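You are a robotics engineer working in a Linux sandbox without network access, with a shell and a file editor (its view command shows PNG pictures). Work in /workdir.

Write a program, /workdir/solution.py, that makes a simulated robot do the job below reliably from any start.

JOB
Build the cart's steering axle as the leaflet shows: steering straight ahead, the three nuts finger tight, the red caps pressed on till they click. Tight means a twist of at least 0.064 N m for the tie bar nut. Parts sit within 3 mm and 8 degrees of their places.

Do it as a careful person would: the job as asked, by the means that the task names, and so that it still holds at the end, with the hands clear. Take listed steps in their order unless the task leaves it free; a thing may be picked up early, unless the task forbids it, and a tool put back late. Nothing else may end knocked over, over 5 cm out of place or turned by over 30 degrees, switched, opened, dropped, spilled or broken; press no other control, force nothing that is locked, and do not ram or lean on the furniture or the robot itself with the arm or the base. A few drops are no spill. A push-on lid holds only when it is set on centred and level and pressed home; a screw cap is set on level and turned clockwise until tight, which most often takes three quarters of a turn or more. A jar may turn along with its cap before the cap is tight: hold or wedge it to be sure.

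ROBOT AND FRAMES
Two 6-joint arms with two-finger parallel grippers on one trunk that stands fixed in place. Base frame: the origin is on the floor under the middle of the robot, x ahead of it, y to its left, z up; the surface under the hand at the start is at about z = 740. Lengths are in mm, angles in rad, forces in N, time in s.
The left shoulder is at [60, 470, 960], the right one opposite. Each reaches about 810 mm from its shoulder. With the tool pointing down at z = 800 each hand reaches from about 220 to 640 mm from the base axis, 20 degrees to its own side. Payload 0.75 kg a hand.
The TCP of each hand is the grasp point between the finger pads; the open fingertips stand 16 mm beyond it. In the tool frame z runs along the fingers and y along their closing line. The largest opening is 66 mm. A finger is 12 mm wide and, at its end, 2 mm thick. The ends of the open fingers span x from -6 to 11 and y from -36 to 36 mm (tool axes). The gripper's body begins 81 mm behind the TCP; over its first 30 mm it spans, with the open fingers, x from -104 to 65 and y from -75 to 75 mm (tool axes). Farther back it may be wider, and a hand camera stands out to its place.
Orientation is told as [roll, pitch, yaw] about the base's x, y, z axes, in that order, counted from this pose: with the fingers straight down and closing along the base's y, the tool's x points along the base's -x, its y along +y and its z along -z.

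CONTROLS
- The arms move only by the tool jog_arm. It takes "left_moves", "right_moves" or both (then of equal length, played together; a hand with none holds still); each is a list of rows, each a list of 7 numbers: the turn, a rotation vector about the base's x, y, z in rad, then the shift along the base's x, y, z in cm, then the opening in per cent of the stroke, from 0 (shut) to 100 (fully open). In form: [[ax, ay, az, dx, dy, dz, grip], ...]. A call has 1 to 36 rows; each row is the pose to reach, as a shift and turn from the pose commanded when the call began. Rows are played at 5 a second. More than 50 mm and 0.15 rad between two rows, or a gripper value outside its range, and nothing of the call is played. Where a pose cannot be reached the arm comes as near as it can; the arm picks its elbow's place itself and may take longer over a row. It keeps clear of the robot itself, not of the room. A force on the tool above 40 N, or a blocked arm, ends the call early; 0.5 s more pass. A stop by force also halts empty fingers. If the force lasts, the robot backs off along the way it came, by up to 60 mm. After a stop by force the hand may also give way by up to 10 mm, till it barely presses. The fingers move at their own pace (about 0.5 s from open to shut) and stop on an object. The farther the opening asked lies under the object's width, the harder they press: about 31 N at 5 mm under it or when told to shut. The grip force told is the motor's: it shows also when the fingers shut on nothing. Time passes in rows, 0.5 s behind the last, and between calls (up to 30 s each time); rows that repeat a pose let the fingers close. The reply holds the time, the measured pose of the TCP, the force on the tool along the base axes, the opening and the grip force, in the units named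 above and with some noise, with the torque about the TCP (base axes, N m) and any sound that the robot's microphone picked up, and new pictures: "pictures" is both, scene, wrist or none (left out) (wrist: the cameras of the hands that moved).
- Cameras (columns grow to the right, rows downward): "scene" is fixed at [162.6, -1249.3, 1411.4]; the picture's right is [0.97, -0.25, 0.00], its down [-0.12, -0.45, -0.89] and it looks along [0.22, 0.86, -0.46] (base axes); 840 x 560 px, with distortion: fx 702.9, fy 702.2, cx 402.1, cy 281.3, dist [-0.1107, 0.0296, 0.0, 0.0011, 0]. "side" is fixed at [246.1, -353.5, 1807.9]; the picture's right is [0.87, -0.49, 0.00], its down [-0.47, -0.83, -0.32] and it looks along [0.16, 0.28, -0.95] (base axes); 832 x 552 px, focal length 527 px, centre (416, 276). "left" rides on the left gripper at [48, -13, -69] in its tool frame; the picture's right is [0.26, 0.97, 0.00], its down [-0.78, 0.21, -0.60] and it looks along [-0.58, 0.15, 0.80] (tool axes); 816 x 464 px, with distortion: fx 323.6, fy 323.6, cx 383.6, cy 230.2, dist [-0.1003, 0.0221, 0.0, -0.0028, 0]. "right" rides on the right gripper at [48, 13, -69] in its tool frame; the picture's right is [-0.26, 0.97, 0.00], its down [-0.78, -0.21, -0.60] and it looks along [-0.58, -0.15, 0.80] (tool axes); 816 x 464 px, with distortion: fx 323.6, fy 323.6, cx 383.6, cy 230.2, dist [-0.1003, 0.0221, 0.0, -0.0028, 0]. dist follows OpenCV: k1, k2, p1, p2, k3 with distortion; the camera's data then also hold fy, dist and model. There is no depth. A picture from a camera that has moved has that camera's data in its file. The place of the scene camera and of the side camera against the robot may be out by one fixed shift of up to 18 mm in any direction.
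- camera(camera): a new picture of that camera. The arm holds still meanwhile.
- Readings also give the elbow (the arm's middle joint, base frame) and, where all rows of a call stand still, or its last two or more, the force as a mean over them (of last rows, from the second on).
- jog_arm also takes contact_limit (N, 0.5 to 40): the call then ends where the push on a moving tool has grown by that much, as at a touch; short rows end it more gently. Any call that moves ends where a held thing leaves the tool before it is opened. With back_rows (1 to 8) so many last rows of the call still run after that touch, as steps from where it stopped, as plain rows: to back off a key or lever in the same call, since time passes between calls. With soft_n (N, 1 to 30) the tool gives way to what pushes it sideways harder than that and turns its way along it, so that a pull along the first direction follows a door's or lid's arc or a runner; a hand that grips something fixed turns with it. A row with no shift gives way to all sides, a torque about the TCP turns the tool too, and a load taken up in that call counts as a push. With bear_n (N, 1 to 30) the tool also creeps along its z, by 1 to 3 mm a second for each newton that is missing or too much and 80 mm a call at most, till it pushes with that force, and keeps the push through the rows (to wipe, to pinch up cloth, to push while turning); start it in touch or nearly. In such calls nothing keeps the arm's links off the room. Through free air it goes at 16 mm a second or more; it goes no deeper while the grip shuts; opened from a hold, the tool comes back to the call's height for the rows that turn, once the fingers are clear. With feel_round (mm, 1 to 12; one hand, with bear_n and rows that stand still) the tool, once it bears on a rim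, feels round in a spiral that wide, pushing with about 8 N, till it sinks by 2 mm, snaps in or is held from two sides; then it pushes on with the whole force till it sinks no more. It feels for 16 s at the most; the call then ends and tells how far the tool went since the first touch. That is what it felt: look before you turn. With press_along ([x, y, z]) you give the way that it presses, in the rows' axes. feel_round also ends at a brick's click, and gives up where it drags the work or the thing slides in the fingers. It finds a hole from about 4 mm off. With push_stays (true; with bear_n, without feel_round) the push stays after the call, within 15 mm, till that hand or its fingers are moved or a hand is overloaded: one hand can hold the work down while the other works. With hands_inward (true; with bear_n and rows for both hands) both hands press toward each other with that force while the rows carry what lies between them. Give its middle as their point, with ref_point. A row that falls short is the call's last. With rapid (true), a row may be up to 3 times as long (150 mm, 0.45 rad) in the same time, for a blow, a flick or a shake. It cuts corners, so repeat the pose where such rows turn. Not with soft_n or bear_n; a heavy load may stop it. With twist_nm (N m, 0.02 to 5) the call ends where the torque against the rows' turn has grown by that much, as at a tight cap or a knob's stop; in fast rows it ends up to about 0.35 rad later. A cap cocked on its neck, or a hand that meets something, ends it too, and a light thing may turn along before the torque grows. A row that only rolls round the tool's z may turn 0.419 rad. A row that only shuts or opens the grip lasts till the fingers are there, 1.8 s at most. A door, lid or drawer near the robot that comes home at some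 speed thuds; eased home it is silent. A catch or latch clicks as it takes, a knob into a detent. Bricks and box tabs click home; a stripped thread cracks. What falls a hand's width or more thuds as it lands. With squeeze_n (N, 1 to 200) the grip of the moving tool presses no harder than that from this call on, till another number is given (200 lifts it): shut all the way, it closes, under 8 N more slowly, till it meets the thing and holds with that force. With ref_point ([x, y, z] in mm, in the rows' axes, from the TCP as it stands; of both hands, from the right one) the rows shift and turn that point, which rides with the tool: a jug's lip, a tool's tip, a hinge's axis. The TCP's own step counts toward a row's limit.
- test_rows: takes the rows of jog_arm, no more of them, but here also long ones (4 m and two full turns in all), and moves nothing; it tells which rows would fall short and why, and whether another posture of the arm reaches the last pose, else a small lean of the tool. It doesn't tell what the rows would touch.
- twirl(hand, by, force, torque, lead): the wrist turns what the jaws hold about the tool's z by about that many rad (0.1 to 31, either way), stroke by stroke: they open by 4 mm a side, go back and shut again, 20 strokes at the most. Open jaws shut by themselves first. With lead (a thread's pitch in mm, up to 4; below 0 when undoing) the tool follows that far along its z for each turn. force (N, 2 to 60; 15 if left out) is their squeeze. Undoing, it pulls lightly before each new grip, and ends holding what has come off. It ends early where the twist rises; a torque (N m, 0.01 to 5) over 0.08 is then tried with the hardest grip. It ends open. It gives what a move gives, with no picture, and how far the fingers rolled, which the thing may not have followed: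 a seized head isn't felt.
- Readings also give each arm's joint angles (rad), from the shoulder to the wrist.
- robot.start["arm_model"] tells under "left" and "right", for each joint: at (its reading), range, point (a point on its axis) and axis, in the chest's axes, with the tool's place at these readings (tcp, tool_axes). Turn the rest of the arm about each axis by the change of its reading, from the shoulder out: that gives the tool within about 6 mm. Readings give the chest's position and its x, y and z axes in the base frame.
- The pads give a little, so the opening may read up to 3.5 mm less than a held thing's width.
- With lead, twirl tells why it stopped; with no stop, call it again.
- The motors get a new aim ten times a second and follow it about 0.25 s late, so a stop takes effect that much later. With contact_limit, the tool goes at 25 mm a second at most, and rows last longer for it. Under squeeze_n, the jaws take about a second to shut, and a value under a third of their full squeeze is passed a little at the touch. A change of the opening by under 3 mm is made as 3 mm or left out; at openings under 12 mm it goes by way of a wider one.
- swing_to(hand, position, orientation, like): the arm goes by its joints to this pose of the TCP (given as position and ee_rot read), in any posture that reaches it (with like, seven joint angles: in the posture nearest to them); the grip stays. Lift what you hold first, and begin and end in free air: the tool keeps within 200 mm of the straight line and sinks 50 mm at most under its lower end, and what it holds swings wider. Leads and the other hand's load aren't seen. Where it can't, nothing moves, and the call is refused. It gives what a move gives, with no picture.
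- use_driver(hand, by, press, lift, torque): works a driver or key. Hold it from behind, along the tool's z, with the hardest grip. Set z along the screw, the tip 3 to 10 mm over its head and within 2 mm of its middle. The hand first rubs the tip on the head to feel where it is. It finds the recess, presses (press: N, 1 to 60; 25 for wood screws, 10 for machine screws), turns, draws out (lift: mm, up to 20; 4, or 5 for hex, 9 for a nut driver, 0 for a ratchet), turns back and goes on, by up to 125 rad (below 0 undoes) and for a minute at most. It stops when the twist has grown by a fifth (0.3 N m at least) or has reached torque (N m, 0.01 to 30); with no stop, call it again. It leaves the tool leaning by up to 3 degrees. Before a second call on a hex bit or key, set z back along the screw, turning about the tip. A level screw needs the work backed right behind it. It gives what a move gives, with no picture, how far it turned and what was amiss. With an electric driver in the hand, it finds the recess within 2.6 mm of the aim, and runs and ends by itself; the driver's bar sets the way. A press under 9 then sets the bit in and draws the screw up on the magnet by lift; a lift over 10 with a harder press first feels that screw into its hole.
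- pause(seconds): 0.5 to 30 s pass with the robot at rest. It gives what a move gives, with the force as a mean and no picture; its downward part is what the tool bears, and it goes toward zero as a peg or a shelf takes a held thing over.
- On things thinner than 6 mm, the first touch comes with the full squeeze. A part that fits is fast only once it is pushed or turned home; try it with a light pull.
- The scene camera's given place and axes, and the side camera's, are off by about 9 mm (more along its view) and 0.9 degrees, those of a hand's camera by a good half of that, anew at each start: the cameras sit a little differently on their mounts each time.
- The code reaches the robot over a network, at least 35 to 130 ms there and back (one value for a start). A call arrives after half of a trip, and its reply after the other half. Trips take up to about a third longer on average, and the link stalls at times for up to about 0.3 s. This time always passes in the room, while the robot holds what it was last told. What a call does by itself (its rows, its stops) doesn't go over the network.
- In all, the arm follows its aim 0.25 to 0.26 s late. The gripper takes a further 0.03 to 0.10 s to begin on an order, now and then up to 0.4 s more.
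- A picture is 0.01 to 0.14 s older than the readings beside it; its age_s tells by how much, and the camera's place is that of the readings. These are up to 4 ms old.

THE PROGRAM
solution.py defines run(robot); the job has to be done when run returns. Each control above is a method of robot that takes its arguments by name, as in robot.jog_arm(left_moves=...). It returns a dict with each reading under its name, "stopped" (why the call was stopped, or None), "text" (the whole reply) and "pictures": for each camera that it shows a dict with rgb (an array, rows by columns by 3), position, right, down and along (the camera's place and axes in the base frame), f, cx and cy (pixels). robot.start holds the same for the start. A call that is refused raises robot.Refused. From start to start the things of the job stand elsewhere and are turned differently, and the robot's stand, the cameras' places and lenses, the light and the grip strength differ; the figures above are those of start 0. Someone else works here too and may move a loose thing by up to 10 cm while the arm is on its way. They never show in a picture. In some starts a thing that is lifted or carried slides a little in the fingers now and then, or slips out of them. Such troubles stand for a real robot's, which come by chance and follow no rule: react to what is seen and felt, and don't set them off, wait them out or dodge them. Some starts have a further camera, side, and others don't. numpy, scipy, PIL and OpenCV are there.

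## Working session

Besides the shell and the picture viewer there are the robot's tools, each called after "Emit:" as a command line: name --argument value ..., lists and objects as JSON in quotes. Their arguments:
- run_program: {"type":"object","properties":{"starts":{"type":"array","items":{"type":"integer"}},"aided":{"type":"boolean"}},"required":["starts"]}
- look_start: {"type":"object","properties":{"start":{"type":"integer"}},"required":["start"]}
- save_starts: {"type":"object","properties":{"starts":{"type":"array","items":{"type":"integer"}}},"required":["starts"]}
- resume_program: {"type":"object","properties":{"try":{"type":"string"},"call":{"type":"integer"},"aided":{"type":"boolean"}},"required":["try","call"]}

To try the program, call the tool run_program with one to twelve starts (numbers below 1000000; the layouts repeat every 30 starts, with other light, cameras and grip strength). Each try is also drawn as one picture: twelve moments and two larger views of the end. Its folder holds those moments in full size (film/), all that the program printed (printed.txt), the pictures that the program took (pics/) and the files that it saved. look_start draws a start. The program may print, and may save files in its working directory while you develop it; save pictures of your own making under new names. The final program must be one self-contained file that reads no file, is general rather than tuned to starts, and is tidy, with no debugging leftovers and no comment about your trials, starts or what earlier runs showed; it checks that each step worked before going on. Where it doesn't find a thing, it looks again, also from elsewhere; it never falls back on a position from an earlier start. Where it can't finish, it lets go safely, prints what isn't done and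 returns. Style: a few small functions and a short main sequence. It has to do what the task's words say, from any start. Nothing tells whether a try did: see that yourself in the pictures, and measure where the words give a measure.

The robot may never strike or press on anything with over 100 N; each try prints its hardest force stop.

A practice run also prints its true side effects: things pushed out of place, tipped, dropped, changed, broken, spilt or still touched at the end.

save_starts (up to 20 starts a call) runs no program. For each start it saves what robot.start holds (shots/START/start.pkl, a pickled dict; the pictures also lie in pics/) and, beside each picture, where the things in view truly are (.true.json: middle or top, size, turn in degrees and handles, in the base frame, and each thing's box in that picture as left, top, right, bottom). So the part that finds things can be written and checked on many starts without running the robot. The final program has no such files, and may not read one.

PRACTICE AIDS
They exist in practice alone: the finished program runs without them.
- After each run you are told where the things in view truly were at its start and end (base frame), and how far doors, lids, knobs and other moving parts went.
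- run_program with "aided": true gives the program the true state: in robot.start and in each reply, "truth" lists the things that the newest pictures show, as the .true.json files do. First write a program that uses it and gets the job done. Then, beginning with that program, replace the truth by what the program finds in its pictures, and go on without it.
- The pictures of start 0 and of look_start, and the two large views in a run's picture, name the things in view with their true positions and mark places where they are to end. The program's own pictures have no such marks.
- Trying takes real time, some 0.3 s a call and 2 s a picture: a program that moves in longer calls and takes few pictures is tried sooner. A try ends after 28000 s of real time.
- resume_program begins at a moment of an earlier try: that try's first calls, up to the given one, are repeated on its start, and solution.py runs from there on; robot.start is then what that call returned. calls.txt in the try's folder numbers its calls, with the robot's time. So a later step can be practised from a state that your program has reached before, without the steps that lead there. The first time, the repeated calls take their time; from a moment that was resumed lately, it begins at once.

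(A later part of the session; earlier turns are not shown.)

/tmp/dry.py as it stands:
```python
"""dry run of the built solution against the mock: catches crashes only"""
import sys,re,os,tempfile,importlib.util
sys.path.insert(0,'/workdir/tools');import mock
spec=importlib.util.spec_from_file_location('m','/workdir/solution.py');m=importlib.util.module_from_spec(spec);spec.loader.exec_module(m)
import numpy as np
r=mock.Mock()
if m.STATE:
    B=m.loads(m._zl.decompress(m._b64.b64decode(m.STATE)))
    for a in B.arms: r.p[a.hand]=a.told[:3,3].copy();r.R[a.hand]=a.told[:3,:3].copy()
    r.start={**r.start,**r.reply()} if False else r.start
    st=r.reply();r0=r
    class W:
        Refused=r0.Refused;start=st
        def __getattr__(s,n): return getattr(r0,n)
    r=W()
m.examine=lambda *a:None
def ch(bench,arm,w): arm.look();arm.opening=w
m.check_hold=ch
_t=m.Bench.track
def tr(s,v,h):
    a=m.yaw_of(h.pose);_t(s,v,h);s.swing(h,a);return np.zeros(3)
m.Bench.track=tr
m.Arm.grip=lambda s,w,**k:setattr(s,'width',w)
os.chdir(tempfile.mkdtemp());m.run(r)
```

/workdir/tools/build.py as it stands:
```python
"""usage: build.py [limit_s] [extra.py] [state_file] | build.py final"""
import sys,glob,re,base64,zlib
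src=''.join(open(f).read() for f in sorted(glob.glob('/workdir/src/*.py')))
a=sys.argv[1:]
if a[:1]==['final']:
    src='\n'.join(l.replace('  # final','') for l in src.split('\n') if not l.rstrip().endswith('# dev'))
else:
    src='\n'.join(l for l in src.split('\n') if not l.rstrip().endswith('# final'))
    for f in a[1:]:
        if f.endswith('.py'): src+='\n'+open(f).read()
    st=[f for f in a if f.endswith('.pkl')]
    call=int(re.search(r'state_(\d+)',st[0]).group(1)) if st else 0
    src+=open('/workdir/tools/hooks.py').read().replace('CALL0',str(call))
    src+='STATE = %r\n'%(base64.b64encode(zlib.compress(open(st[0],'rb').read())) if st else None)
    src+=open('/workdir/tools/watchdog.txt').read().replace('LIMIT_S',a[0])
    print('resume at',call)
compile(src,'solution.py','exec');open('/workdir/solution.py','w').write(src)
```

```bash
cd /workdir && cat src/k_* src/g_*
```

```text
# ---------------------------------------------------------------- the leaflet's steps

def insist(bench, step, *arguments):
    """Repeats a step till it goes through without trouble, each time in other ways than those that failed."""
    for attempt in range(12):
        for arm in bench.arms:
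            arm.aims, arm.shunned = [], arm.shunned + arm.aims if attempt else []
        try:
            return step(bench, *arguments)
        except Trouble as trouble:
            reason = str(trouble)
            print(f'Trying again, as {reason}.')
    raise Stuck(reason)


def survey(bench):
    for arm in bench.arms:
        insist(bench, calibrate, arm)
    bench.find_leaflet()
    for kind in bench.missing():
        take_stock(bench, kind, bench.views, [])
    event('survey', bench.views)  # dev
    for kind in bench.missing():
        insist(bench, seek, kind)
    bench.views = []


def fit_collars(bench):
    for y in PINS:
        insist(bench, fit, COLLAR, Seat(bench.beam, (0, y, BEAM_TOP), 50))


def clear_way(bench):
    """Moves aside the drawbar pin, which the links could knock over, and small parts that no swing of them would uncover."""
    recover(bench)
    if DRAWBAR_PIN in bench.missing():
        seek(bench, DRAWBAR_PIN)
    for part in bench.loose(CAP) + bench.loose(SPACER) + bench.loose(NUT) + bench.loose(DRAWBAR_PIN):
        if part.kind is DRAWBAR_PIN or min(norm(part.middle[:2] - (0, y)) for y in PINS) < 55:
            move_aside(bench, part)


def fit_links(bench):
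    insist(bench, clear_way)
    for kind, y in ((YOKE, PINS[1]), (RIGHT_KNUCKLE, PINS[0]), (LEFT_KNUCKLE, PINS[2])):
        insist(bench, fit, kind, Seat(bench.beam, (0, y, BEAM_TOP + 8), 42))


def fit_caps(bench):
    for y in PINS:
        insist(bench, fit_cap, Seat(bench.beam, (0, y, BEAM_TOP + 40), 10))


def fit_spacers(bench):
    for link in links(bench):
        insist(bench, fit_on_stud, SPACER, Seat(link, (LEVER, 0, PLATE), STUD_TOP - PLATE))


def tie_links(bench, seat):
    """Sets the links parallel and fits the tie bar. If it lies amiss on the axle, it first goes back to its rests."""
    recover(bench, seat)
    if not bench.occupant(TIE_BAR, seat):
        for bar in bench.loose(TIE_BAR):
            if bar.middle[2] > BEAM_TOP:
                for link in links(bench):
                    observe(bench, link)
                rest = min((Seat(bench.beam, place, HOVER) for place in BAR_RESTS), key=lambda rest: plan_carry(bench, bar, rest).cost)
                pick_up(bench, bar, approach(bench, bar, rest))
                recover(bench)
        set_steering(bench, handy_angle(bench, seat.host), 0.012)
    bar = fit(bench, TIE_BAR, seat, slide_bar_on)
    if not all(passes_bar(bench, link) for link in links(bench)):
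        bar.seat = None
        raise Trouble('the tie bar is not on all three studs')


def fit_tie_bar(bench):
    insist(bench, tie_links, Seat(bench.of(YOKE)[0], (LEVER, 0, 14), STUD_TOP - 14))


def fit_washers(bench):
    for link in links(bench):
        insist(bench, fit_on_stud, WASHER, Seat(link, (LEVER, 0, 18), STUD_TOP - 18, 4))


def fit_nuts(bench):
    for link in links(bench)[::-1]:
        insist(bench, fit_nut, Seat(link, (LEVER, 0, NUT_START), STUD_TOP - NUT_START))


def fit_drawbar_pin(bench):
    insist(bench, set_steering, 0, 0.05)
    insist(bench, fit, DRAWBAR_PIN, Seat(bench.of(YOKE)[0], (-78, 0, PLATE - 30), 30))


def set_straight(bench):
    insist(bench, set_steering, 0, 0.018)


STEPS = [(survey, 'finding the parts'), (fit_collars, 'the thrust collars'), (fit_links, 'the yoke and the knuckles'),
         (fit_caps, 'the red caps'), (fit_spacers, 'the spacers'), (fit_tie_bar, 'the tie bar'), (fit_washers, 'the washers'),
         (fit_nuts, 'the nuts'), (fit_drawbar_pin, 'the drawbar pin'), (set_straight, 'steering straight ahead')]


def withdraw(bench):
    """Lays down what the hands hold and takes them clear."""
    with contextlib.suppress(Trouble, Stuck):
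        recover(bench)
    for arm in bench.arms:
        with contextlib.suppress(Trouble):
            park(bench, arm)


def run(robot):
    bench = Bench([Arm(robot, 'right'), Arm(robot, 'left')]) if not STATE else resumed(robot)  # dev
    bench = Bench([Arm(robot, 'right'), Arm(robot, 'left')])  # final
    for rank, (step, _) in enumerate(STEPS):
        if rank < getattr(bench, 'rank', 0): continue  # dev
        bench.rank = rank  # dev
        try:
            step(bench)
        except (Stuck, robot.Refused) as reason:
            print(f'Stopped, as {reason}. Not done: {", ".join(words for _, words in STEPS[rank:])}.')
            break
    else:
        print('The steering axle is built.')
    withdraw(bench)
    mark(bench, 'end')  # dev

# ---------------------------------------------------------------- moving about and looking

RAISE = np.array([0, -1.0, 0, 0, 1.0, 0])
PARKING = pose((250, 0, -10), DOWN)


def travel(bench, arm, goal, picture=False):
    """Takes the tool to a pose, over everything that stands between, once the other arm is out of the way."""
    for other in bench.arms:
        if other is not arm and not other.parked:
            park(bench, other)
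    arm.aims.append(goal)
    hop(bench, arm, goal, picture)


def hop(bench, arm, goal, picture=False):
    relief, points = bench.relief(arm.load), arm.hand_points()
    way = np.linspace(arm.q, arm.joints(goal), 30)
    for lift in np.arange(0, 0.5, 0.02):
        if relief.clearance(carry(arm.tool(way + lift * RAISE), points), 9).min() > 16 and clears_deck(way + lift * RAISE).all():
            break
    if not arm.follow([way[0] + lift * RAISE, way[-1] + lift * RAISE, way[-1]] if lift else [way[-1]], picture=picture):
        raise Trouble(f'the {arm.hand} arm was stopped on its way')


def park(bench, arm):
    hop(bench, arm, shifted(PARKING, arm.shoulder))
    arm.parked = True


def look_at(bench, arm, place, distance, earlier=(), floor=45):
    """A picture of a place, with the hand turned otherwise than at the earlier tool poses."""
    bearing = np.arctan2(*(place - arm.shoulder)[1::-1])
    angles = np.mgrid[bearing:bearing + 1, -0.6:0.31:0.15, -1.6:1.61:0.2].reshape(3, -1).T
    rotations = np.tile(Rotation.from_euler('ZYZ', angles).as_matrix() @ DOWN, (4, 1, 1))
    sights, further = rotations @ unit(np.array([-0.25, 0.1 * arm.side, 0.96])), np.repeat([1, 1.15, 1.35, 1.7], len(angles))
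    tools = pose(place - sights * (distance * further)[:, None] - rotations @ arm.mount[:3, 3], rotations)
    cost = 4 * further + 2 * sights[:, 2] + 0.1 * norm(arm.joints(tools) - arm.q, axis=1) + arm.dislike(tools)
    for tool in earlier:
        apart = Rotation.from_matrix(rotations @ tool[:3, :3].T).magnitude()
        cost += np.exp(-apart / 0.5) + np.exp(-angle_between(sights, place - carry(tool, arm.mount[:3, 3])) / 0.3)
    clear = bench.relief(arm.load).clearance(carry(tools, arm.hand_points()), 18) > floor
    cost[~(clear & arm.reaches(tools))] = np.inf
    if np.isinf(cost.min()):
        raise Trouble(f'the {arm.hand} hand cannot look at {place.round()}')
    travel(bench, arm, tools[cost.argmin()], picture=True)
    return arm.look()


def observe(bench, link, along=40, earlier=()):
    """Measures a link's angle from a picture of a place along its lever, and gives that picture."""
    place = carry(link.pose, X * along)
    view = look_at(bench, bench.nearest_arm(place), place, 170, [view.tool for view in earlier], 20)
    bench.track(view, link, 0.45)
    return view


def find_jig(bench, arm):
    """Places the arm against the jig by one view of the beam. Gives that view and what was known of the arm's errors before."""
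    views = []
    for x, y in ((0, 0), (0, 40), (-60, 0), (60, 0), (0, -80), (0, 100)):
        arm.errors = arm.nominal.copy()
        views.append(look_at(bench, arm, np.array([x, y * arm.side, 0.0]), 320, [view.tool for view in views], 70))
        beam_pose = find_beam(views[-1])
        prior = arm.errors - np.r_[beam_pose[:3, 3], np.zeros(15)]
        arm.errors[:4] = *carry(inverse(beam_pose), arm.shoulder), -yaw_of(beam_pose)
        if fit_errors(arm, views[-1:], prior, (20, 12, 7, 4))[0] > 0.62:
            return views[-1], prior
    arm.errors = arm.nominal.copy()
    raise Trouble(f'the {arm.hand} camera does not find the beam')


def calibrate(bench, arm):
    """Learns the arm's errors from views of the jig, which then go on over this arm's half of the table."""
    view, prior = find_jig(bench, arm)
    views = [view]
    for x, y, distance in SURVEY:
        place = np.array([x, y * arm.side, 0.0])
        views.append(look_at(bench, arm, place, distance, [view.tool for view in views if view.aims_near(place)]))
        fit_errors(arm, views, prior, (20, 12, 7, 4) if len(views) < 5 else (10, 5))
    if np.median(fit_errors(arm, views, prior, (3, 2.5))) < 0.4:
        raise Trouble(f"the {arm.hand} camera's pictures do not fit the jig")
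    bench.views += views


SURVEY = [(0, 60, 280), (0, 100, 240), (40, 40, 260), (0, 130, 180), (0, 85, 180), (130, 150, 260), (-90, 160, 240), (-90, 180, 240),
          (140, 260, 260), (150, 400, 280), (120, 420, 280), (-60, 400, 260), (-60, 380, 260)]
```

```bash
cd /workdir && cat tools/rk.py; cat tools/watchdog.txt | head -30; df -h /workdir | tail -1
```

```text
Bench.misfits = property(lambda s: 0, lambda s, v: None)
def fixup(b):
    b.rank = 1
    for a in b.arms:
        a.lead = -SAG; a.anchor()

import threading as _th, os as _os, sys as _sys, time as _time, ctypes as _ct
_plain_run = run
def run(robot, limit=LIMIT_S):
    main = _th.get_ident(); done = _th.Event()
    def dog():
        if not done.wait(limit):
            print('WATCHDOG', flush=True)
            _ct.pythonapi.PyThreadState_SetAsyncExc(_ct.c_ulong(main), _ct.py_object(KeyboardInterrupt))
            if not done.wait(90): _os._exit(3)
    _th.Thread(target=dog, daemon=True).start()
    t = _time.time()
    try: _plain_run(robot)
    finally:
        done.set(); print('real s', round(_time.time() - t), 'cpu s', round(_time.process_time()))
/dev/vda        252G   14G   68G  17% /
```

```bash
cd /workdir && sed -i 's/a.lead = -SAG; a.anchor()/a.lead = -SAG; a.centres = [0.0]; a.anchor()/' tools/rk.py && python3 tools/build.py 2400 tools/rk.py v/s0/state_0034.pkl; timeout 560 python3 tools/dry.py 2>&1 | tail -6 | cut -c1-200; cp -r src bak/src_031; python3 tools/build.py 6000; grep -n "^STATE" solution.py | cut -c1-40
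```

```text
resume at 34
[890 0s] gripped [-0.05  0.07  0.    0.02  0.01 -0.01] 13 of 22.0
[891 0s] track right knuckle 0.03 [ 0.07 -0.02  0.01] 7.3
[891 0s] steer -1.1 [0.7, -0.2, -0.4] 13
Stopped, as the steering does not stay where it is set. Not done: steering straight ahead.
[896 0s] MARK end
real s 127 cpu s 178
resume at 0
2355:STATE = None
```

Emit:
run_program --starts '[120,123,126,128,131,133,134,140,141,143,146,149]'

```text
start 120: the program ran to its end; ended at 1958 s after 929 calls; force stops 0; side effects: none; picture: runs/031_start120/film.png
truly, at the start (base frame, mm): left steering knuckle middle [553.0, 240.0, 768.0], turned 54.0 degrees; right steering knuckle middle [601.0, -301.0, 768.0], turned 23.0 degrees; steering yoke middle [551.0, -456.0, 768.0], turned 80.0 degrees; steering tie bar middle [581.0, -50.0, 768.0], turned -90.0 degrees; thrust collar middle [397.0, 170.0, 756.0], turned 20.0 degrees; link spacer middle [361.0, 127.0, 757.0], turned -2.0 degrees; tie bar washer middle [385.0, -282.0, 762.0], turned -90.0 degrees; thrust collar middle [304.0, 253.0, 756.0], turned 137.0 degrees; link spacer middle [392.0, 262.0, 757.0], turned 93.0 degrees; tie bar washer middle [385.0, -334.0, 762.0], turned -90.0 degrees; thrust collar middle [315.0, 322.0, 756.0], turned -114.0 degrees; link spacer middle [433.0, 384.0, 748.0], turned 178.0 degrees; tie bar washer middle [385.0, -386.0, 762.0], turned -90.0 degrees; drawbar pin middle [286.0, -177.0, 762.0], turned -132.0 degrees; tie bar nut middle [410.0, -542.0, 744.0], turned 70.0 degrees; kingpin cap middle [527.0, 36.0, 759.0], turned -104.0 degrees
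truly, at the end (base frame, mm): left steering knuckle middle [467.0, 117.0, 800.0], turned -89.0 degrees; right steering knuckle middle [467.0, -218.0, 800.0], turned -90.0 degrees; steering yoke middle [427.0, -50.0, 801.0], turned -89.0 degrees; steering tie bar middle [509.0, -49.0, 801.0], turned -90.0 degrees; thrust collar middle [429.0, -50.0, 781.0], turned -162.0 degrees; link spacer middle [508.0, -189.0, 794.0], turned -58.0 degrees; tie bar washer middle [509.0, -189.0, 804.0], turned -98.0 degrees; thrust collar middle [429.0, -191.0, 781.0], turned 120.0 degrees; link spacer middle [509.0, -50.0, 794.0], turned 73.0 degrees; tie bar washer middle [509.0, -50.0, 804.0], turned -63.0 degrees; thrust collar middle [429.0, 90.0, 781.0], turned -107.0 degrees; link spacer middle [508.0, 90.0, 794.0], turned 44.0 degrees; tie bar washer middle [509.0, 90.0, 804.0], turned -27.0 degrees; drawbar pin middle [351.0, -51.0, 784.0], turned -124.0 degrees; tie bar nut middle [509.0, 90.0, 809.0], turned 58.0 degrees; kingpin cap middle [429.0, 90.0, 825.0], turned 14.0 degrees
eft knuckle 0.52 [ 1.4  -0.1   0.25] -1.3
[867 1838s] MARK drawbar pin
[870 1848s] examine drawbar pin 0.96 [-142.11 -126.92   10.23] moved [0.01 0.11 0.36] tilt 0
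[870 1848s] plan right 0.3 True [-77.99   0.89   6.7 ] tilt 0
[873 1852s] at grasp [-0.   -0.13 -0.22  0.1   0.    0.12]
[874 1854s] gripped [-0.27 -1.06 -0.64 -0.11  0.19  0.11] 18.2 of 20.0
[875 1856s] in hand 0.76 18.2 [ 0.87  0.01 -0.26] [-0.1   0.06  0.  ]
[877 1859s] in hand 0.89 18.2 [ 0.33  0.05 -0.28] [-0.18  0.3   0.  ]
[877 1859s] track yoke 0.54 [ 0.79 -0.87 -0.02] -0.5
[878 1861s] lined up [0. 0.] [ 0.41 -0.54 31.98 -0.23 -0.01  0.05]
[879 1862s] threading [ 0.23  0.25 23.16  0.08 -0.19 -0.23] rise 30 [0.9, 0.6, 1.7]
[880 1863s] down 0 [ 0.05  0.67  8.14  0.1  -0.16 -0.32] [0.2, 0.9, 1.7]
[881 1864s] down 0 [ 0.43  2.49  2.22  0.57 -0.39 -0.27] [-1.1, -1.1, 5.0]
[884 1869s] track yoke 0.49 [ 0.98 -0.31  0.46] -1.9
[884 1869s] seat drawbar pin 0.96 0.89 [ 0.33 -0.17  3.89]
[884 1869s] MARK set_steering
[885 1871s] track yoke 0.61 [-0.32  0.31 -0.03] -1.6
[889 1878s] at grasp [ 1.19 -0.31  1.03  0.28 -0.2  -0.16]
[890 1880s] gripped [ 1.5  -0.69  0.66  0.15 -0.3  -0.04] 21.5 of 22.0
[891 1881s] track right knuckle 0.38 [ 0.13 -0.55 -0.36] -0.5
[891 1881s] steer -0.1 [-5.0, -3.0, 0.7] 21.5
[895 1887s] track right knuckle 0.53 [ 0.61 -0.61  0.17] -0.7
[897 1893s] track left knuckle 0.5 [ 0.95 -0.59  0.08] -1.2
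[902 1903s] at grasp [ 0.08  0.95  0.62  0.1   0.01 -0.06]
[903 1905s] gripped [ 0.21 -0.23  0.15 -0.15 -0.07  0.46] 21.5 of 22.0
[904 1906s] track right knuckle 0.36 [ 0.12  0.38 -0.22] -0.2
[904 1906s] steer 0.4 [-1.0, -1.0, 1.9] 21.5
[905 1908s] track right knuckle 0.38 [-0.06 -0.37 -0.19] 1.2
[905 1908s] steer 1.3 [-4.0, -2.4, 0.1] 21.5
[909 1914s] track yoke 0.58 [ 0.66 -0.42 -0.09] 1.1
[910 1916s] track right knuckle 0.51 [ 0.2  -0.43  0.08] 1.3
[914 1922s] at grasp [ 0.1   0.17  0.44  0.09 -0.17 -0.09]
[915 1924s] gripped [ 0.1  -0.74 -0.27  0.08 -0.04  0.14] 21.5 of 22.0
[916 1925s] track right knuckle 0.38 [ 0.15 -0.41 -0.51] 1.0
[916 1925s] steer 0.0 [1.6, 0.7, 4.6] 21.5
[917 1926s] track right knuckle 0.37 [ 0.27 -0.7  -0.44] 0.4
[917 1926s] steer -1.0 [4.6, 3.6, 0.2] 21.5
[922 1937s] track left knuckle 0.49 [ 0.73 -0.22  0.07] 0.4
[924 1945s] track yoke 0.6 [ 0.43 -0.91  0.21] 1.2
[925 1947s] track right knuckle 0.51 [-0.34 -1.12  0.38] 0.9
[927 1953s] track left knuckle 0.5 [ 0.96 -0.91 -0.19] 0.7
The steering axle is built.
[929 1958s] MARK end
real s 3801 cpu s 238

start 123: the program ran to its end; ended at 1901 s after 954 calls; force stops 0; side effects: none; picture: runs/031_start123/film.png
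truly, at the start (base frame, mm): left steering knuckle middle [339.0, 199.0, 768.0], turned -1.0 degrees; right steering knuckle middle [607.0, -400.0, 768.0], turned -47.0 degrees; steering yoke middle [428.0, -488.0, 764.0], turned 107.0 degrees; steering tie bar middle [581.0, -50.0, 768.0], turned -90.0 degrees; thrust collar middle [288.0, -74.0, 752.0], turned -164.0 degrees; link spacer middle [337.0, 68.0, 757.0], turned -16.0 degrees; tie bar washer middle [385.0, -282.0, 762.0], turned -90.0 degrees; thrust collar middle [387.0, 281.0, 756.0], turned -18.0 degrees; link spacer middle [598.0, 196.0, 757.0], turned 133.0 degrees; tie bar washer middle [385.0, -334.0, 762.0], turned -90.0 degrees; thrust collar middle [382.0, 367.0, 756.0], turned 87.0 degrees; link spacer middle [301.0, 383.0, 748.0], turned 167.0 degrees; tie bar washer middle [385.0, -386.0, 762.0], turned -90.0 degrees; drawbar pin middle [284.0, -338.0, 762.0], turned 140.0 degrees; tie bar nut middle [301.0, -489.0, 744.0], turned -171.0 degrees; kingpin cap middle [348.0, -14.0, 759.0], turned -44.0 degrees
truly, at the end (base frame, mm): left steering knuckle middle [466.0, 118.0, 800.0], turned -90.0 degrees; right steering knuckle middle [466.0, -218.0, 800.0], turned -91.0 degrees; steering yoke middle [426.0, -50.0, 801.0], turned -90.0 degrees; steering tie bar middle [509.0, -51.0, 801.0], turned -90.0 degrees; thrust collar middle [428.0, 91.0, 781.0], turned 133.0 degrees; link spacer middle [509.0, -191.0, 794.0], turned -78.0 degrees; tie bar washer middle [509.0, -51.0, 804.0], turned -85.0 degrees; thrust collar middle [428.0, -50.0, 781.0], turned 143.0 degrees; link spacer middle [509.0, -50.0, 794.0], turned 72.0 degrees; tie bar washer middle [508.0, 89.0, 804.0],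 turned -5.0 degrees; thrust collar middle [429.0, -190.0, 781.0], turned 35.0 degrees; link spacer middle [508.0, 90.0, 794.0], turned -175.0 degrees; tie bar washer middle [509.0, -191.0, 804.0], turned -93.0 degrees; drawbar pin middle [351.0, -49.0, 784.0], turned 153.0 degrees; tie bar nut middle [508.0, 90.0, 809.0], turned 144.0 degrees; kingpin cap middle [429.0, -190.0, 825.0], turned -70.0 degrees
 4.8, -0.4] 32.3
[893 1776s] track right knuckle 0.54 [0.01 0.59 0.54] -1.4
[895 1782s] track left knuckle 0.58 [-0.41  0.28 -0.54] -1.2
[897 1790s] track yoke 0.7 [ 0.44 -0.01  0.28] -0.3
[898 1792s] track right knuckle 0.65 [0.4  0.18 0.42] -1.2
[900 1798s] track left knuckle 0.58 [-0.35  0.1  -0.7 ] -1.2
[900 1798s] MARK drawbar pin
[903 1808s] examine drawbar pin 0.99 [-144.26 -287.75    9.95] moved [-0.29 -0.52 -1.85] tilt 0
[903 1808s] plan right 0.3 True [-78.     0.46   6.7 ] tilt 0
[907 1813s] at grasp [ 0.13 -0.59 -0.77  0.23 -0.09  0.01]
[908 1815s] gripped [ 0.13 -0.9  -0.77  0.23 -0.09  0.01] 18.6 of 20.0
[909 1817s] in hand 0.82 18.6 [ 1.04  0.22 -0.83] [-0.24  0.45  0.02]
[911 1820s] in hand 0.81 18.6 [-0.08 -0.29  0.08] [-0.01 -0.85 -0.  ]
[911 1820s] track yoke 0.56 [ 0.23 -0.1   0.06] -1.0
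[912 1821s] lined up [0. 0.] [ 0.42  0.15 33.48 -0.07  0.05 -0.17]
[913 1823s] threading [ 0.25  1.44 23.96  0.29 -0.06  0.09] rise 30 [1.1, 1.1, 1.2]
[914 1824s] down 0 [ 0.39  0.24  9.53  0.18 -0.19  0.08] [0.2, -0.3, 0.6]
[915 1825s] down 0 [ 0.6   1.04  2.51  0.3  -0.31  0.07] [-1.1, -0.4, 5.2]
[916 1826s] down 0 [ 0.59  2.34  2.11  0.54 -0.29 -0.05] [-0.5, -0.7, 5.2]
[919 1830s] track yoke 0.54 [0.44 0.37 0.22] -2.6
[919 1830s] seat drawbar pin 0.84 0.89 [ 0.48 -0.33  3.19]
[919 1830s] MARK set_steering
[920 1833s] track yoke 0.6 [-0.19  0.22  0.32] -2.0
[924 1838s] at grasp [-0.11 -0.94 -0.66 -0.27  0.14  0.33]
[925 1840s] gripped [-0.11 -0.95 -0.86 -0.27  0.09  0.27] 21.6 of 22.0
[926 1841s] track right knuckle 0.39 [ 0.51 -0.17  0.05] -0.9
[926 1841s] steer 0.2 [-1.8, -2.2, 0.5] 21.6
[927 1842s] track right knuckle 0.42 [ 0.26 -0.07 -0.32] -0.0
[927 1842s] steer 1.3 [-4.2, -3.5, 2.9] 21.6
[931 1848s] track right knuckle 0.62 [0.12 0.61 0.2 ] -0.7
[933 1854s] track left knuckle 0.52 [-0.24  0.43 -0.29] -1.0
[935 1861s] track yoke 0.7 [0.19 0.2  0.25] -0.6
[936 1863s] track right knuckle 0.57 [0.33 0.19 0.32] -0.2
[938 1870s] track left knuckle 0.56 [-0.08  0.58 -0.17] 2.7
[943 1879s] at grasp [-1.   -0.59 -1.25 -0.05  0.    0.07]
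[944 1881s] gripped [-0.9  -0.99 -1.45 -0.05  0.    0.07] 21.4 of 22.0
[945 1882s] track right knuckle 0.39 [ 0.43 -0.05 -0.23] -0.6
[945 1882s] steer -1.1 [4.2, 3.0, 0.0] 21.4
[949 1888s] track yoke 0.61 [ 0.13 -0.11  0.14] -0.1
[950 1890s] track right knuckle 0.52 [ 0.65 -0.17  0.19] -0.3
[952 1896s] track left knuckle 0.55 [-0.45  0.44 -0.44] -0.3
The steering axle is built.
[954 1901s] MARK end
real s 3696 cpu s 244

start 126: the program ran to its end; ended at 2097 s after 1031 calls; force stops 0; side effects: none; picture: runs/031_start126/film.png
truly, at the start (base frame, mm): left steering knuckle middle [529.0, 215.0, 768.0], turned 117.0 degrees; right steering knuckle middle [613.0, -417.0, 768.0], turned -97.0 degrees; steering yoke middle [421.0, -521.0, 756.0], turned 110.0 degrees; steering tie bar middle [581.0, -50.0, 768.0], turned -90.0 degrees; thrust collar middle [618.0, 169.0, 752.0], turned 95.0 degrees; link spacer middle [601.0, 76.0, 757.0], turned -153.0 degrees; tie bar washer middle [385.0, -282.0, 762.0], turned -90.0 degrees; thrust collar middle [285.0, 272.0, 751.0], turned -64.0 degrees; link spacer middle [441.0, 264.0, 757.0], turned -15.0 degrees; tie bar washer middle [385.0, -334.0, 762.0], turned -90.0 degrees; thrust collar middle [321.0, 388.0, 744.0], turned 145.0 degrees; link spacer middle [322.0, 348.0, 757.0], turned 6.0 degrees; tie bar washer middle [385.0, -386.0, 762.0], turned -90.0 degrees; drawbar pin middle [284.0, -75.0, 762.0], turned -130.0 degrees; tie bar nut middle [497.0, -407.0, 756.0], turned -98.0 degrees; kingpin cap middle [339.0, -38.0, 759.0], turned -48.0 degrees
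truly, at the end (base frame, mm): left steering knuckle middle [467.0, 117.0, 800.0], turned -91.0 degrees; right steering knuckle middle [466.0, -217.0, 800.0], turned -90.0 degrees; steering yoke middle [426.0, -50.0, 801.0], turned -91.0 degrees; steering tie bar middle [508.0, -50.0, 801.0], turned -90.0 degrees; thrust collar middle [428.0, 91.0, 781.0], turned -4.0 degrees; link spacer middle [507.0, 88.0, 794.0], turned 97.0 degrees; tie bar washer middle [508.0, 89.0, 804.0], turned -13.0 degrees; thrust collar middle [428.0, -190.0, 781.0], turned 30.0 degrees; link spacer middle [508.0, -190.0, 794.0], turned -82.0 degrees; tie bar washer middle [508.0, -51.0, 804.0], turned -81.0 degrees; thrust collar middle [428.0, -49.0, 781.0], turned 8.0 degrees; link spacer middle [508.0, -52.0, 794.0], turned 4.0 degrees; tie bar washer middle [508.0, -190.0, 804.0], turned -75.0 degrees; drawbar pin middle [351.0, -48.0, 784.0], turned -119.0 degrees; tie bar nut middle [508.0, -190.0, 809.0], turned -54.0 degrees; kingpin cap middle [428.0, 90.0, 825.0], turned -32.0 degrees
ack yoke 0.58 [-0.45  0.49 -0.39] -1.7
[978 2017s] lined up [0. 0.] [ 0.03 -0.26 31.91  0.1   0.17  0.13]
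[979 2018s] threading [ 2.27  3.28 31.04  0.83 -0.48 -0.04] rise 30 [-0.3, -0.3, 5.3]
[981 2020s] in hand 0.8 18.5 [-0.3   0.04 -0.31] [-0.01 -0.3   0.02]
[981 2020s] track yoke 0.57 [-0.26  0.46 -0.24] -2.8
[983 2022s] lined up [-0.5   1.25] [ 0.11  1.74 33.85  0.33 -0.32 -0.07]
[984 2024s] threading [ 1.28  4.2  29.8   0.82 -0.5   0.06] rise 30 [-1.8, -3.6, 10.3]
[986 2026s] in hand 0.83 18.5 [ 0.06 -0.09 -0.14] [-0.21 -0.72  0.06]
[986 2026s] track yoke 0.59 [-0.03  0.67 -0.19] -4.8
[990 2030s] lined up [-1.5 -0.5] [-1.65  0.33 32.58  0.31 -0.15 -0.06]
[991 2031s] threading [-0.23  2.25 30.18  0.66 -0.58  0.23] rise 30 [-0.8, -1.3, 8.3]
[993 2034s] in hand 0.85 18.5 [0.05 0.01 0.01] [-0.09 -0.11  0.05]
[993 2034s] track yoke 0.56 [-0.13  0.46 -0.36] -5.2
[996 2037s] lined up [ 1.5  -0.75] [ 2.2  -1.08 32.6   0.09  0.02 -0.07]
[997 2038s] threading [ 2.6  -0.45 29.99  0.18 -0.17  0.07] rise 30 [-1.7, -1.6, 12.0]
[999 2040s] in hand 0.84 18.5 [-0.01 -0.14  0.  ] [-0.07  0.01  0.05]
[999 2040s] track yoke 0.55 [-0.03  0.51 -0.41] -5.1
[1001 2042s] lined up [-0.5  -1.75] [-0.99 -1.79 33.23 -0.01 -0.1   0.15]
[1002 2043s] threading [-0.03 -0.78 25.16  0.29 -0.04 -0.13] rise 30 [-0.3, -0.3, 1.0]
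[1003 2045s] down 0 [ 0.46  0.83 11.13  0.3  -0.01 -0.26] [0.1, -0.6, 1.7]
[1004 2046s] down 0 [ 0.68  1.82  2.02  0.34  0.07 -0.3 ] [-1.7, -1.6, 6.6]
[1007 2050s] track yoke 0.55 [-0.12  0.87 -0.47] -7.4
[1007 2050s] seat drawbar pin 0.96 0.94 [ 0.47 -0.43  3.64]
[1007 2050s] MARK set_steering
[1008 2052s] track yoke 0.65 [-0.    0.85 -0.03] -6.8
[1012 2058s] at grasp [ 0.45 -2.24 -1.55 -0.11 -0.31 -0.3 ]
[1015 2062s] gripped [-0.18 -0.23 -0.65 -0.12 -0.43 -0.01] 21.4 of 22.0
[1016 2063s] track right knuckle 0.42 [-0.6   0.41  0.85] -3.1
[1016 2063s] steer -1.8 [-2.1, -0.8, 0.9] 21.4
[1017 2064s] track right knuckle 0.37 [-0.21  0.59  0.51] -1.9
[1017 2064s] steer 1.2 [-1.8, -1.8, -0.7] 21.4
[1018 2065s] track right knuckle 0.44 [-0.35  0.69  0.42] -0.5
[1018 2065s] steer 3.1 [-5.3, -5.2, 1.4] 21.4
[1022 2071s] track right knuckle 0.49 [ 0.13  0.48 -0.21] 0.2
[1024 2077s] track left knuckle 0.54 [-0.43  0.27 -0.52] -0.8
[1026 2084s] track yoke 0.7 [ 0.22  0.46 -0.33] -0.9
[1027 2086s] track right knuckle 0.52 [0.29 0.41 0.  ] -0.1
[1029 2093s] track left knuckle 0.56 [-0.34  0.48 -0.33] -0.6
The steering axle is built.
[1031 2097s] MARK end
real s 3930 cpu s 254

start 128: the program ran to its end; ended at 1864 s after 916 calls; force stops 0; side effects: none; picture: runs/031_start128/film.png
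truly, at the start (base frame, mm): left steering knuckle middle [469.0, 289.0, 768.0], turned 36.0 degrees; right steering knuckle middle [480.0, -333.0, 768.0], turned -179.0 degrees; steering yoke middle [444.0, -515.0, 763.0], turned -50.0 degrees; steering tie bar middle [581.0, -50.0, 768.0], turned -90.0 degrees; thrust collar middle [547.0, 20.0, 756.0], turned -80.0 degrees; link spacer middle [340.0, 165.0, 757.0], turned -111.0 degrees; tie bar washer middle [385.0, -282.0, 762.0], turned -90.0 degrees; thrust collar middle [387.0, 152.0, 756.0], turned 168.0 degrees; link spacer middle [259.0, 185.0, 748.0], turned 125.0 degrees; tie bar washer middle [385.0, -334.0, 762.0], turned -90.0 degrees; thrust collar middle [293.0, 384.0, 744.0], turned 140.0 degrees; link spacer middle [321.0, 396.0, 745.0], turned 140.0 degrees; tie bar washer middle [385.0, -386.0, 762.0], turned -90.0 degrees; drawbar pin middle [332.0, -196.0, 774.0], turned -139.0 degrees; tie bar nut middle [418.0, -384.0, 756.0], turned 40.0 degrees; kingpin cap middle [563.0, 137.0, 759.0], turned 99.0 degrees
truly, at the end (base frame, mm): left steering knuckle middle [466.0, 118.0, 800.0], turned -90.0 degrees; right steering knuckle middle [467.0, -217.0, 800.0], turned -90.0 degrees; steering yoke middle [426.0, -49.0, 801.0], turned -90.0 degrees; steering tie bar middle [508.0, -50.0, 801.0], turned -90.0 degrees; thrust collar middle [428.0, 91.0, 781.0], turned -115.0 degrees; link spacer middle [508.0, -189.0, 794.0], turned -160.0 degrees; tie bar washer middle [508.0, 90.0, 804.0], turned -65.0 degrees; thrust collar middle [429.0, -189.0, 781.0], turned 101.0 degrees; link spacer middle [508.0, 90.0, 794.0], turned -58.0 degrees; tie bar washer middle [509.0, -49.0, 804.0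], turned -73.0 degrees; thrust collar middle [428.0, -49.0, 781.0], turned 53.0 degrees; link spacer middle [508.0, -49.0, 794.0], turned 124.0 degrees; tie bar washer middle [508.0, -189.0, 804.0], turned -70.0 degrees; drawbar pin middle [351.0, -49.0, 784.0], turned -116.0 degrees; tie bar nut middle [508.0, -49.0, 809.0], turned 122.0 degrees; kingpin cap middle [428.0, -49.0, 825.0], turned 53.0 degrees
.4] 32.9
[862 1754s] track yoke 0.56 [0.14 0.55 0.79] -1.8
[862 1754s] steer -2.9 [2.6, 2.4, 1.6] 32.9
[863 1755s] track yoke 0.67 [0.01 0.37 0.95] 0.7
[863 1755s] steer -1.1 [1.8, 1.0, -0.4] 32.9
[867 1762s] track right knuckle 0.47 [0.39 0.57 0.15] 0.0
[869 1768s] track left knuckle 0.61 [ 0.07  0.48 -0.38] -0.3
[871 1776s] track yoke 0.61 [-0.05  0.34  0.44] 1.1
[872 1778s] track right knuckle 0.5 [0.58 0.53 0.96] 0.4
[874 1784s] track left knuckle 0.61 [-0.01  0.48  0.05] -0.4
[874 1784s] MARK drawbar pin
[877 1797s] examine drawbar pin 0.74 [ -96.15 -146.     22.36] moved [-0.15  0.27 -0.03] tilt 0
[877 1797s] plan right 0.3 True [-77.99  -1.     6.7 ] tilt 0
[880 1801s] at grasp [-0.48 -0.35  0.05  0.39 -0.13  0.08]
[881 1802s] gripped [-0.46 -0.45 -0.14  0.51 -0.1  -0.03] 18.8 of 20.0
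[882 1804s] in hand 0.6 18.8 [-0.06  0.01 -0.45] [ 0.17  2.34 -0.02]
[884 1807s] in hand 0.9 18.8 [-0.46 -0.17 -0.02] [0.05 0.26 0.01]
[884 1807s] track yoke 0.56 [0.05 0.72 0.69] 0.3
[886 1809s] lined up [0. 0.] [ 0.24 -0.68 31.96 -0.09 -0.09  0.07]
[887 1810s] threading [-0.56  0.39 23.37  0.06 -0.06  0.16] rise 30 [0.0, 1.4, 2.1]
[888 1811s] down 0 [-0.02  0.29  7.48  0.05 -0.07 -0.11] [-0.5, -1.0, 0.8]
[889 1812s] down 0 [ 0.24  2.33  2.4   0.62 -0.2  -0.19] [0.6, 0.5, 5.3]
[892 1816s] track yoke 0.57 [-0.03  0.68  0.61] -1.8
[892 1816s] seat drawbar pin 0.88 0.94 [ 0.55 -0.3   3.49]
[892 1816s] MARK set_steering
[893 1819s] track yoke 0.6 [-0.37  1.15  0.45] -1.7
[897 1824s] at grasp [ 0.23 -0.17 -0.13  0.15 -0.19 -0.01]
[898 1826s] gripped [ 0.33 -0.27 -0.33  0.15 -0.19 -0.01] 21.6 of 22.0
[899 1827s] track right knuckle 0.47 [ 0.06  0.93 -0.06] -0.9
[899 1827s] steer 0.2 [-5.4, -3.3, 2.7] 21.6
[900 1828s] track right knuckle 0.43 [ 0.18  1.01 -0.06] -0.7
[900 1828s] steer 1.3 [-6.2, -3.1, 2.3] 21.6
[901 1830s] track right knuckle 0.45 [ 0.25  0.97 -0.13] -0.5
[901 1830s] steer 2.2 [-6.3, -4.1, 3.7] 21.6
[902 1831s] track right knuckle 0.43 [ 0.24  1.02 -0.12] -0.4
[902 1831s] steer 3.0 [-5.1, -3.9, 4.1] 21.6
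[903 1832s] track right knuckle 0.44 [ 0.28  0.89 -0.29] -0.1
[903 1832s] steer 3.9 [-6.0, -4.3, 3.1] 21.6
[907 1838s] track right knuckle 0.54 [0.29 0.91 0.05] 0.2
[909 1844s] track left knuckle 0.59 [0.05 0.54 0.23] -0.3
[911 1851s] track yoke 0.65 [0.09 0.6  0.72] 0.4
[912 1853s] track right knuckle 0.54 [0.64 0.66 0.63] 0.5
[914 1860s] track left knuckle 0.59 [-0.1   0.5   0.16] -0.3
The steering axle is built.
[916 1864s] MARK end
real s 3685 cpu s 255

start 131: the program ran to its end; ended at 1861 s after 952 calls; force stops 0; side effects: none; picture: runs/031_start131/film.png
truly, at the start (base frame, mm): left steering knuckle middle [493.0, 316.0, 768.0], turned 102.0 degrees; right steering knuckle middle [566.0, -467.0, 756.0], turned -95.0 degrees; steering yoke middle [367.0, -438.0, 763.0], turned 98.0 degrees; steering tie bar middle [581.0, 0.0, 768.0], turned -90.0 degrees; thrust collar middle [345.0, 26.0, 756.0], turned -35.0 degrees; link spacer middle [520.0, 130.0, 757.0], turned 91.0 degrees; tie bar washer middle [385.0, -232.0, 762.0], turned -90.0 degrees; thrust collar middle [414.0, 196.0, 756.0], turned -180.0 degrees; link spacer middle [507.0, 208.0, 757.0], turned 40.0 degrees; tie bar washer middle [385.0, -284.0, 762.0], turned -90.0 degrees; thrust collar middle [460.0, 419.0, 756.0], turned 57.0 degrees; link spacer middle [367.0, 410.0, 757.0], turned -139.0 degrees; tie bar washer middle [385.0, -336.0, 762.0], turned -90.0 degrees; drawbar pin middle [294.0, -142.0, 774.0], turned 17.0 degrees; tie bar nut middle [533.0, -358.0, 756.0], turned -51.0 degrees; kingpin cap middle [404.0, 308.0, 759.0], turned 60.0 degrees
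truly, at the end (base frame, mm): left steering knuckle middle [466.0, 166.0, 800.0], turned -91.0 degrees; right steering knuckle middle [466.0, -168.0, 800.0], turned -90.0 degrees; steering yoke middle [426.0, -1.0, 801.0], turned -91.0 degrees; steering tie bar middle [508.0, -1.0, 801.0], turned -90.0 degrees; thrust collar middle [428.0, -141.0, 781.0], turned -33.0 degrees; link spacer middle [507.0, 138.0, 794.0], turned 68.0 degrees; tie bar washer middle [507.0, 139.0, 804.0], turned -44.0 degrees; thrust collar middle [428.0, -1.0, 781.0], turned 171.0 degrees; link spacer middle [507.0, -1.0, 794.0], turned 47.0 degrees; tie bar washer middle [508.0, -141.0, 804.0], turned -80.0 degrees; thrust collar middle [427.0, 140.0, 781.0], turned 57.0 degrees; link spacer middle [508.0, -141.0, 794.0], turned 91.0 degrees; tie bar washer middle [507.0, -1.0, 804.0], turned 172.0 degrees; drawbar pin middle [350.0, 1.0, 784.0], turned 4.0 degrees; tie bar nut middle [508.0, -2.0, 809.0], turned 58.0 degrees; kingpin cap middle [427.0, 139.0, 825.0], turned 43.0 degrees
.21  0.07] 32.5 of 32.0
[896 1740s] track yoke 0.58 [-0.09 -0.74 -0.12] -47.6
[896 1740s] steer -47.1 [1.9, -1.8, -0.9] 32.5
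[897 1741s] track yoke 0.54 [-0.01 -0.68  0.07] -30.9
[897 1741s] steer -29.9 [-3.8, 4.1, -1.7] 32.5
[898 1743s] track yoke 0.63 [-0.03 -0.71  0.31] -13.9
[898 1743s] steer -12.7 [-5.2, 6.4, 0.6] 32.5
[899 1745s] track yoke 0.66 [-0.21 -0.6   0.3 ] -1.5
[899 1745s] steer -0.5 [-4.2, 7.0, 1.5] 32.5
[900 1746s] track yoke 0.66 [-0.22 -0.61  0.3 ] -0.7
[900 1746s] steer 1.0 [1.0, -1.2, -2.0] 32.5
[905 1758s] track right knuckle 0.56 [ 0.05 -0.69 -0.09] -2.0
[907 1765s] track left knuckle 0.49 [-0.57 -0.61  0.17] -1.6
[908 1768s] track yoke 0.65 [-0.58 -1.41 -0.36] -0.6
[910 1775s] track right knuckle 0.53 [-0.28 -0.67 -0.1 ] -1.9
[912 1782s] track left knuckle 0.5 [-0.43 -0.73  0.34] -1.5
[912 1782s] MARK drawbar pin
[915 1794s] examine drawbar pin 0.98 [-134.39 -143.06   22.1 ] moved [-0.2  -0.96  0.06] tilt 0
[915 1794s] plan right 0.4 True [-77.97   2.08   6.7 ] tilt 0
[918 1798s] at grasp [-0.22 -0.15  0.17 -0.06 -0.15  0.41]
[919 1799s] gripped [-0.08 -0.04 -0.06  0.17  0.06  0.3 ] 18.6 of 20.0
[920 1801s] in hand 0.84 18.6 [-0.22  0.2  -0.14] [0.05 2.02 0.01]
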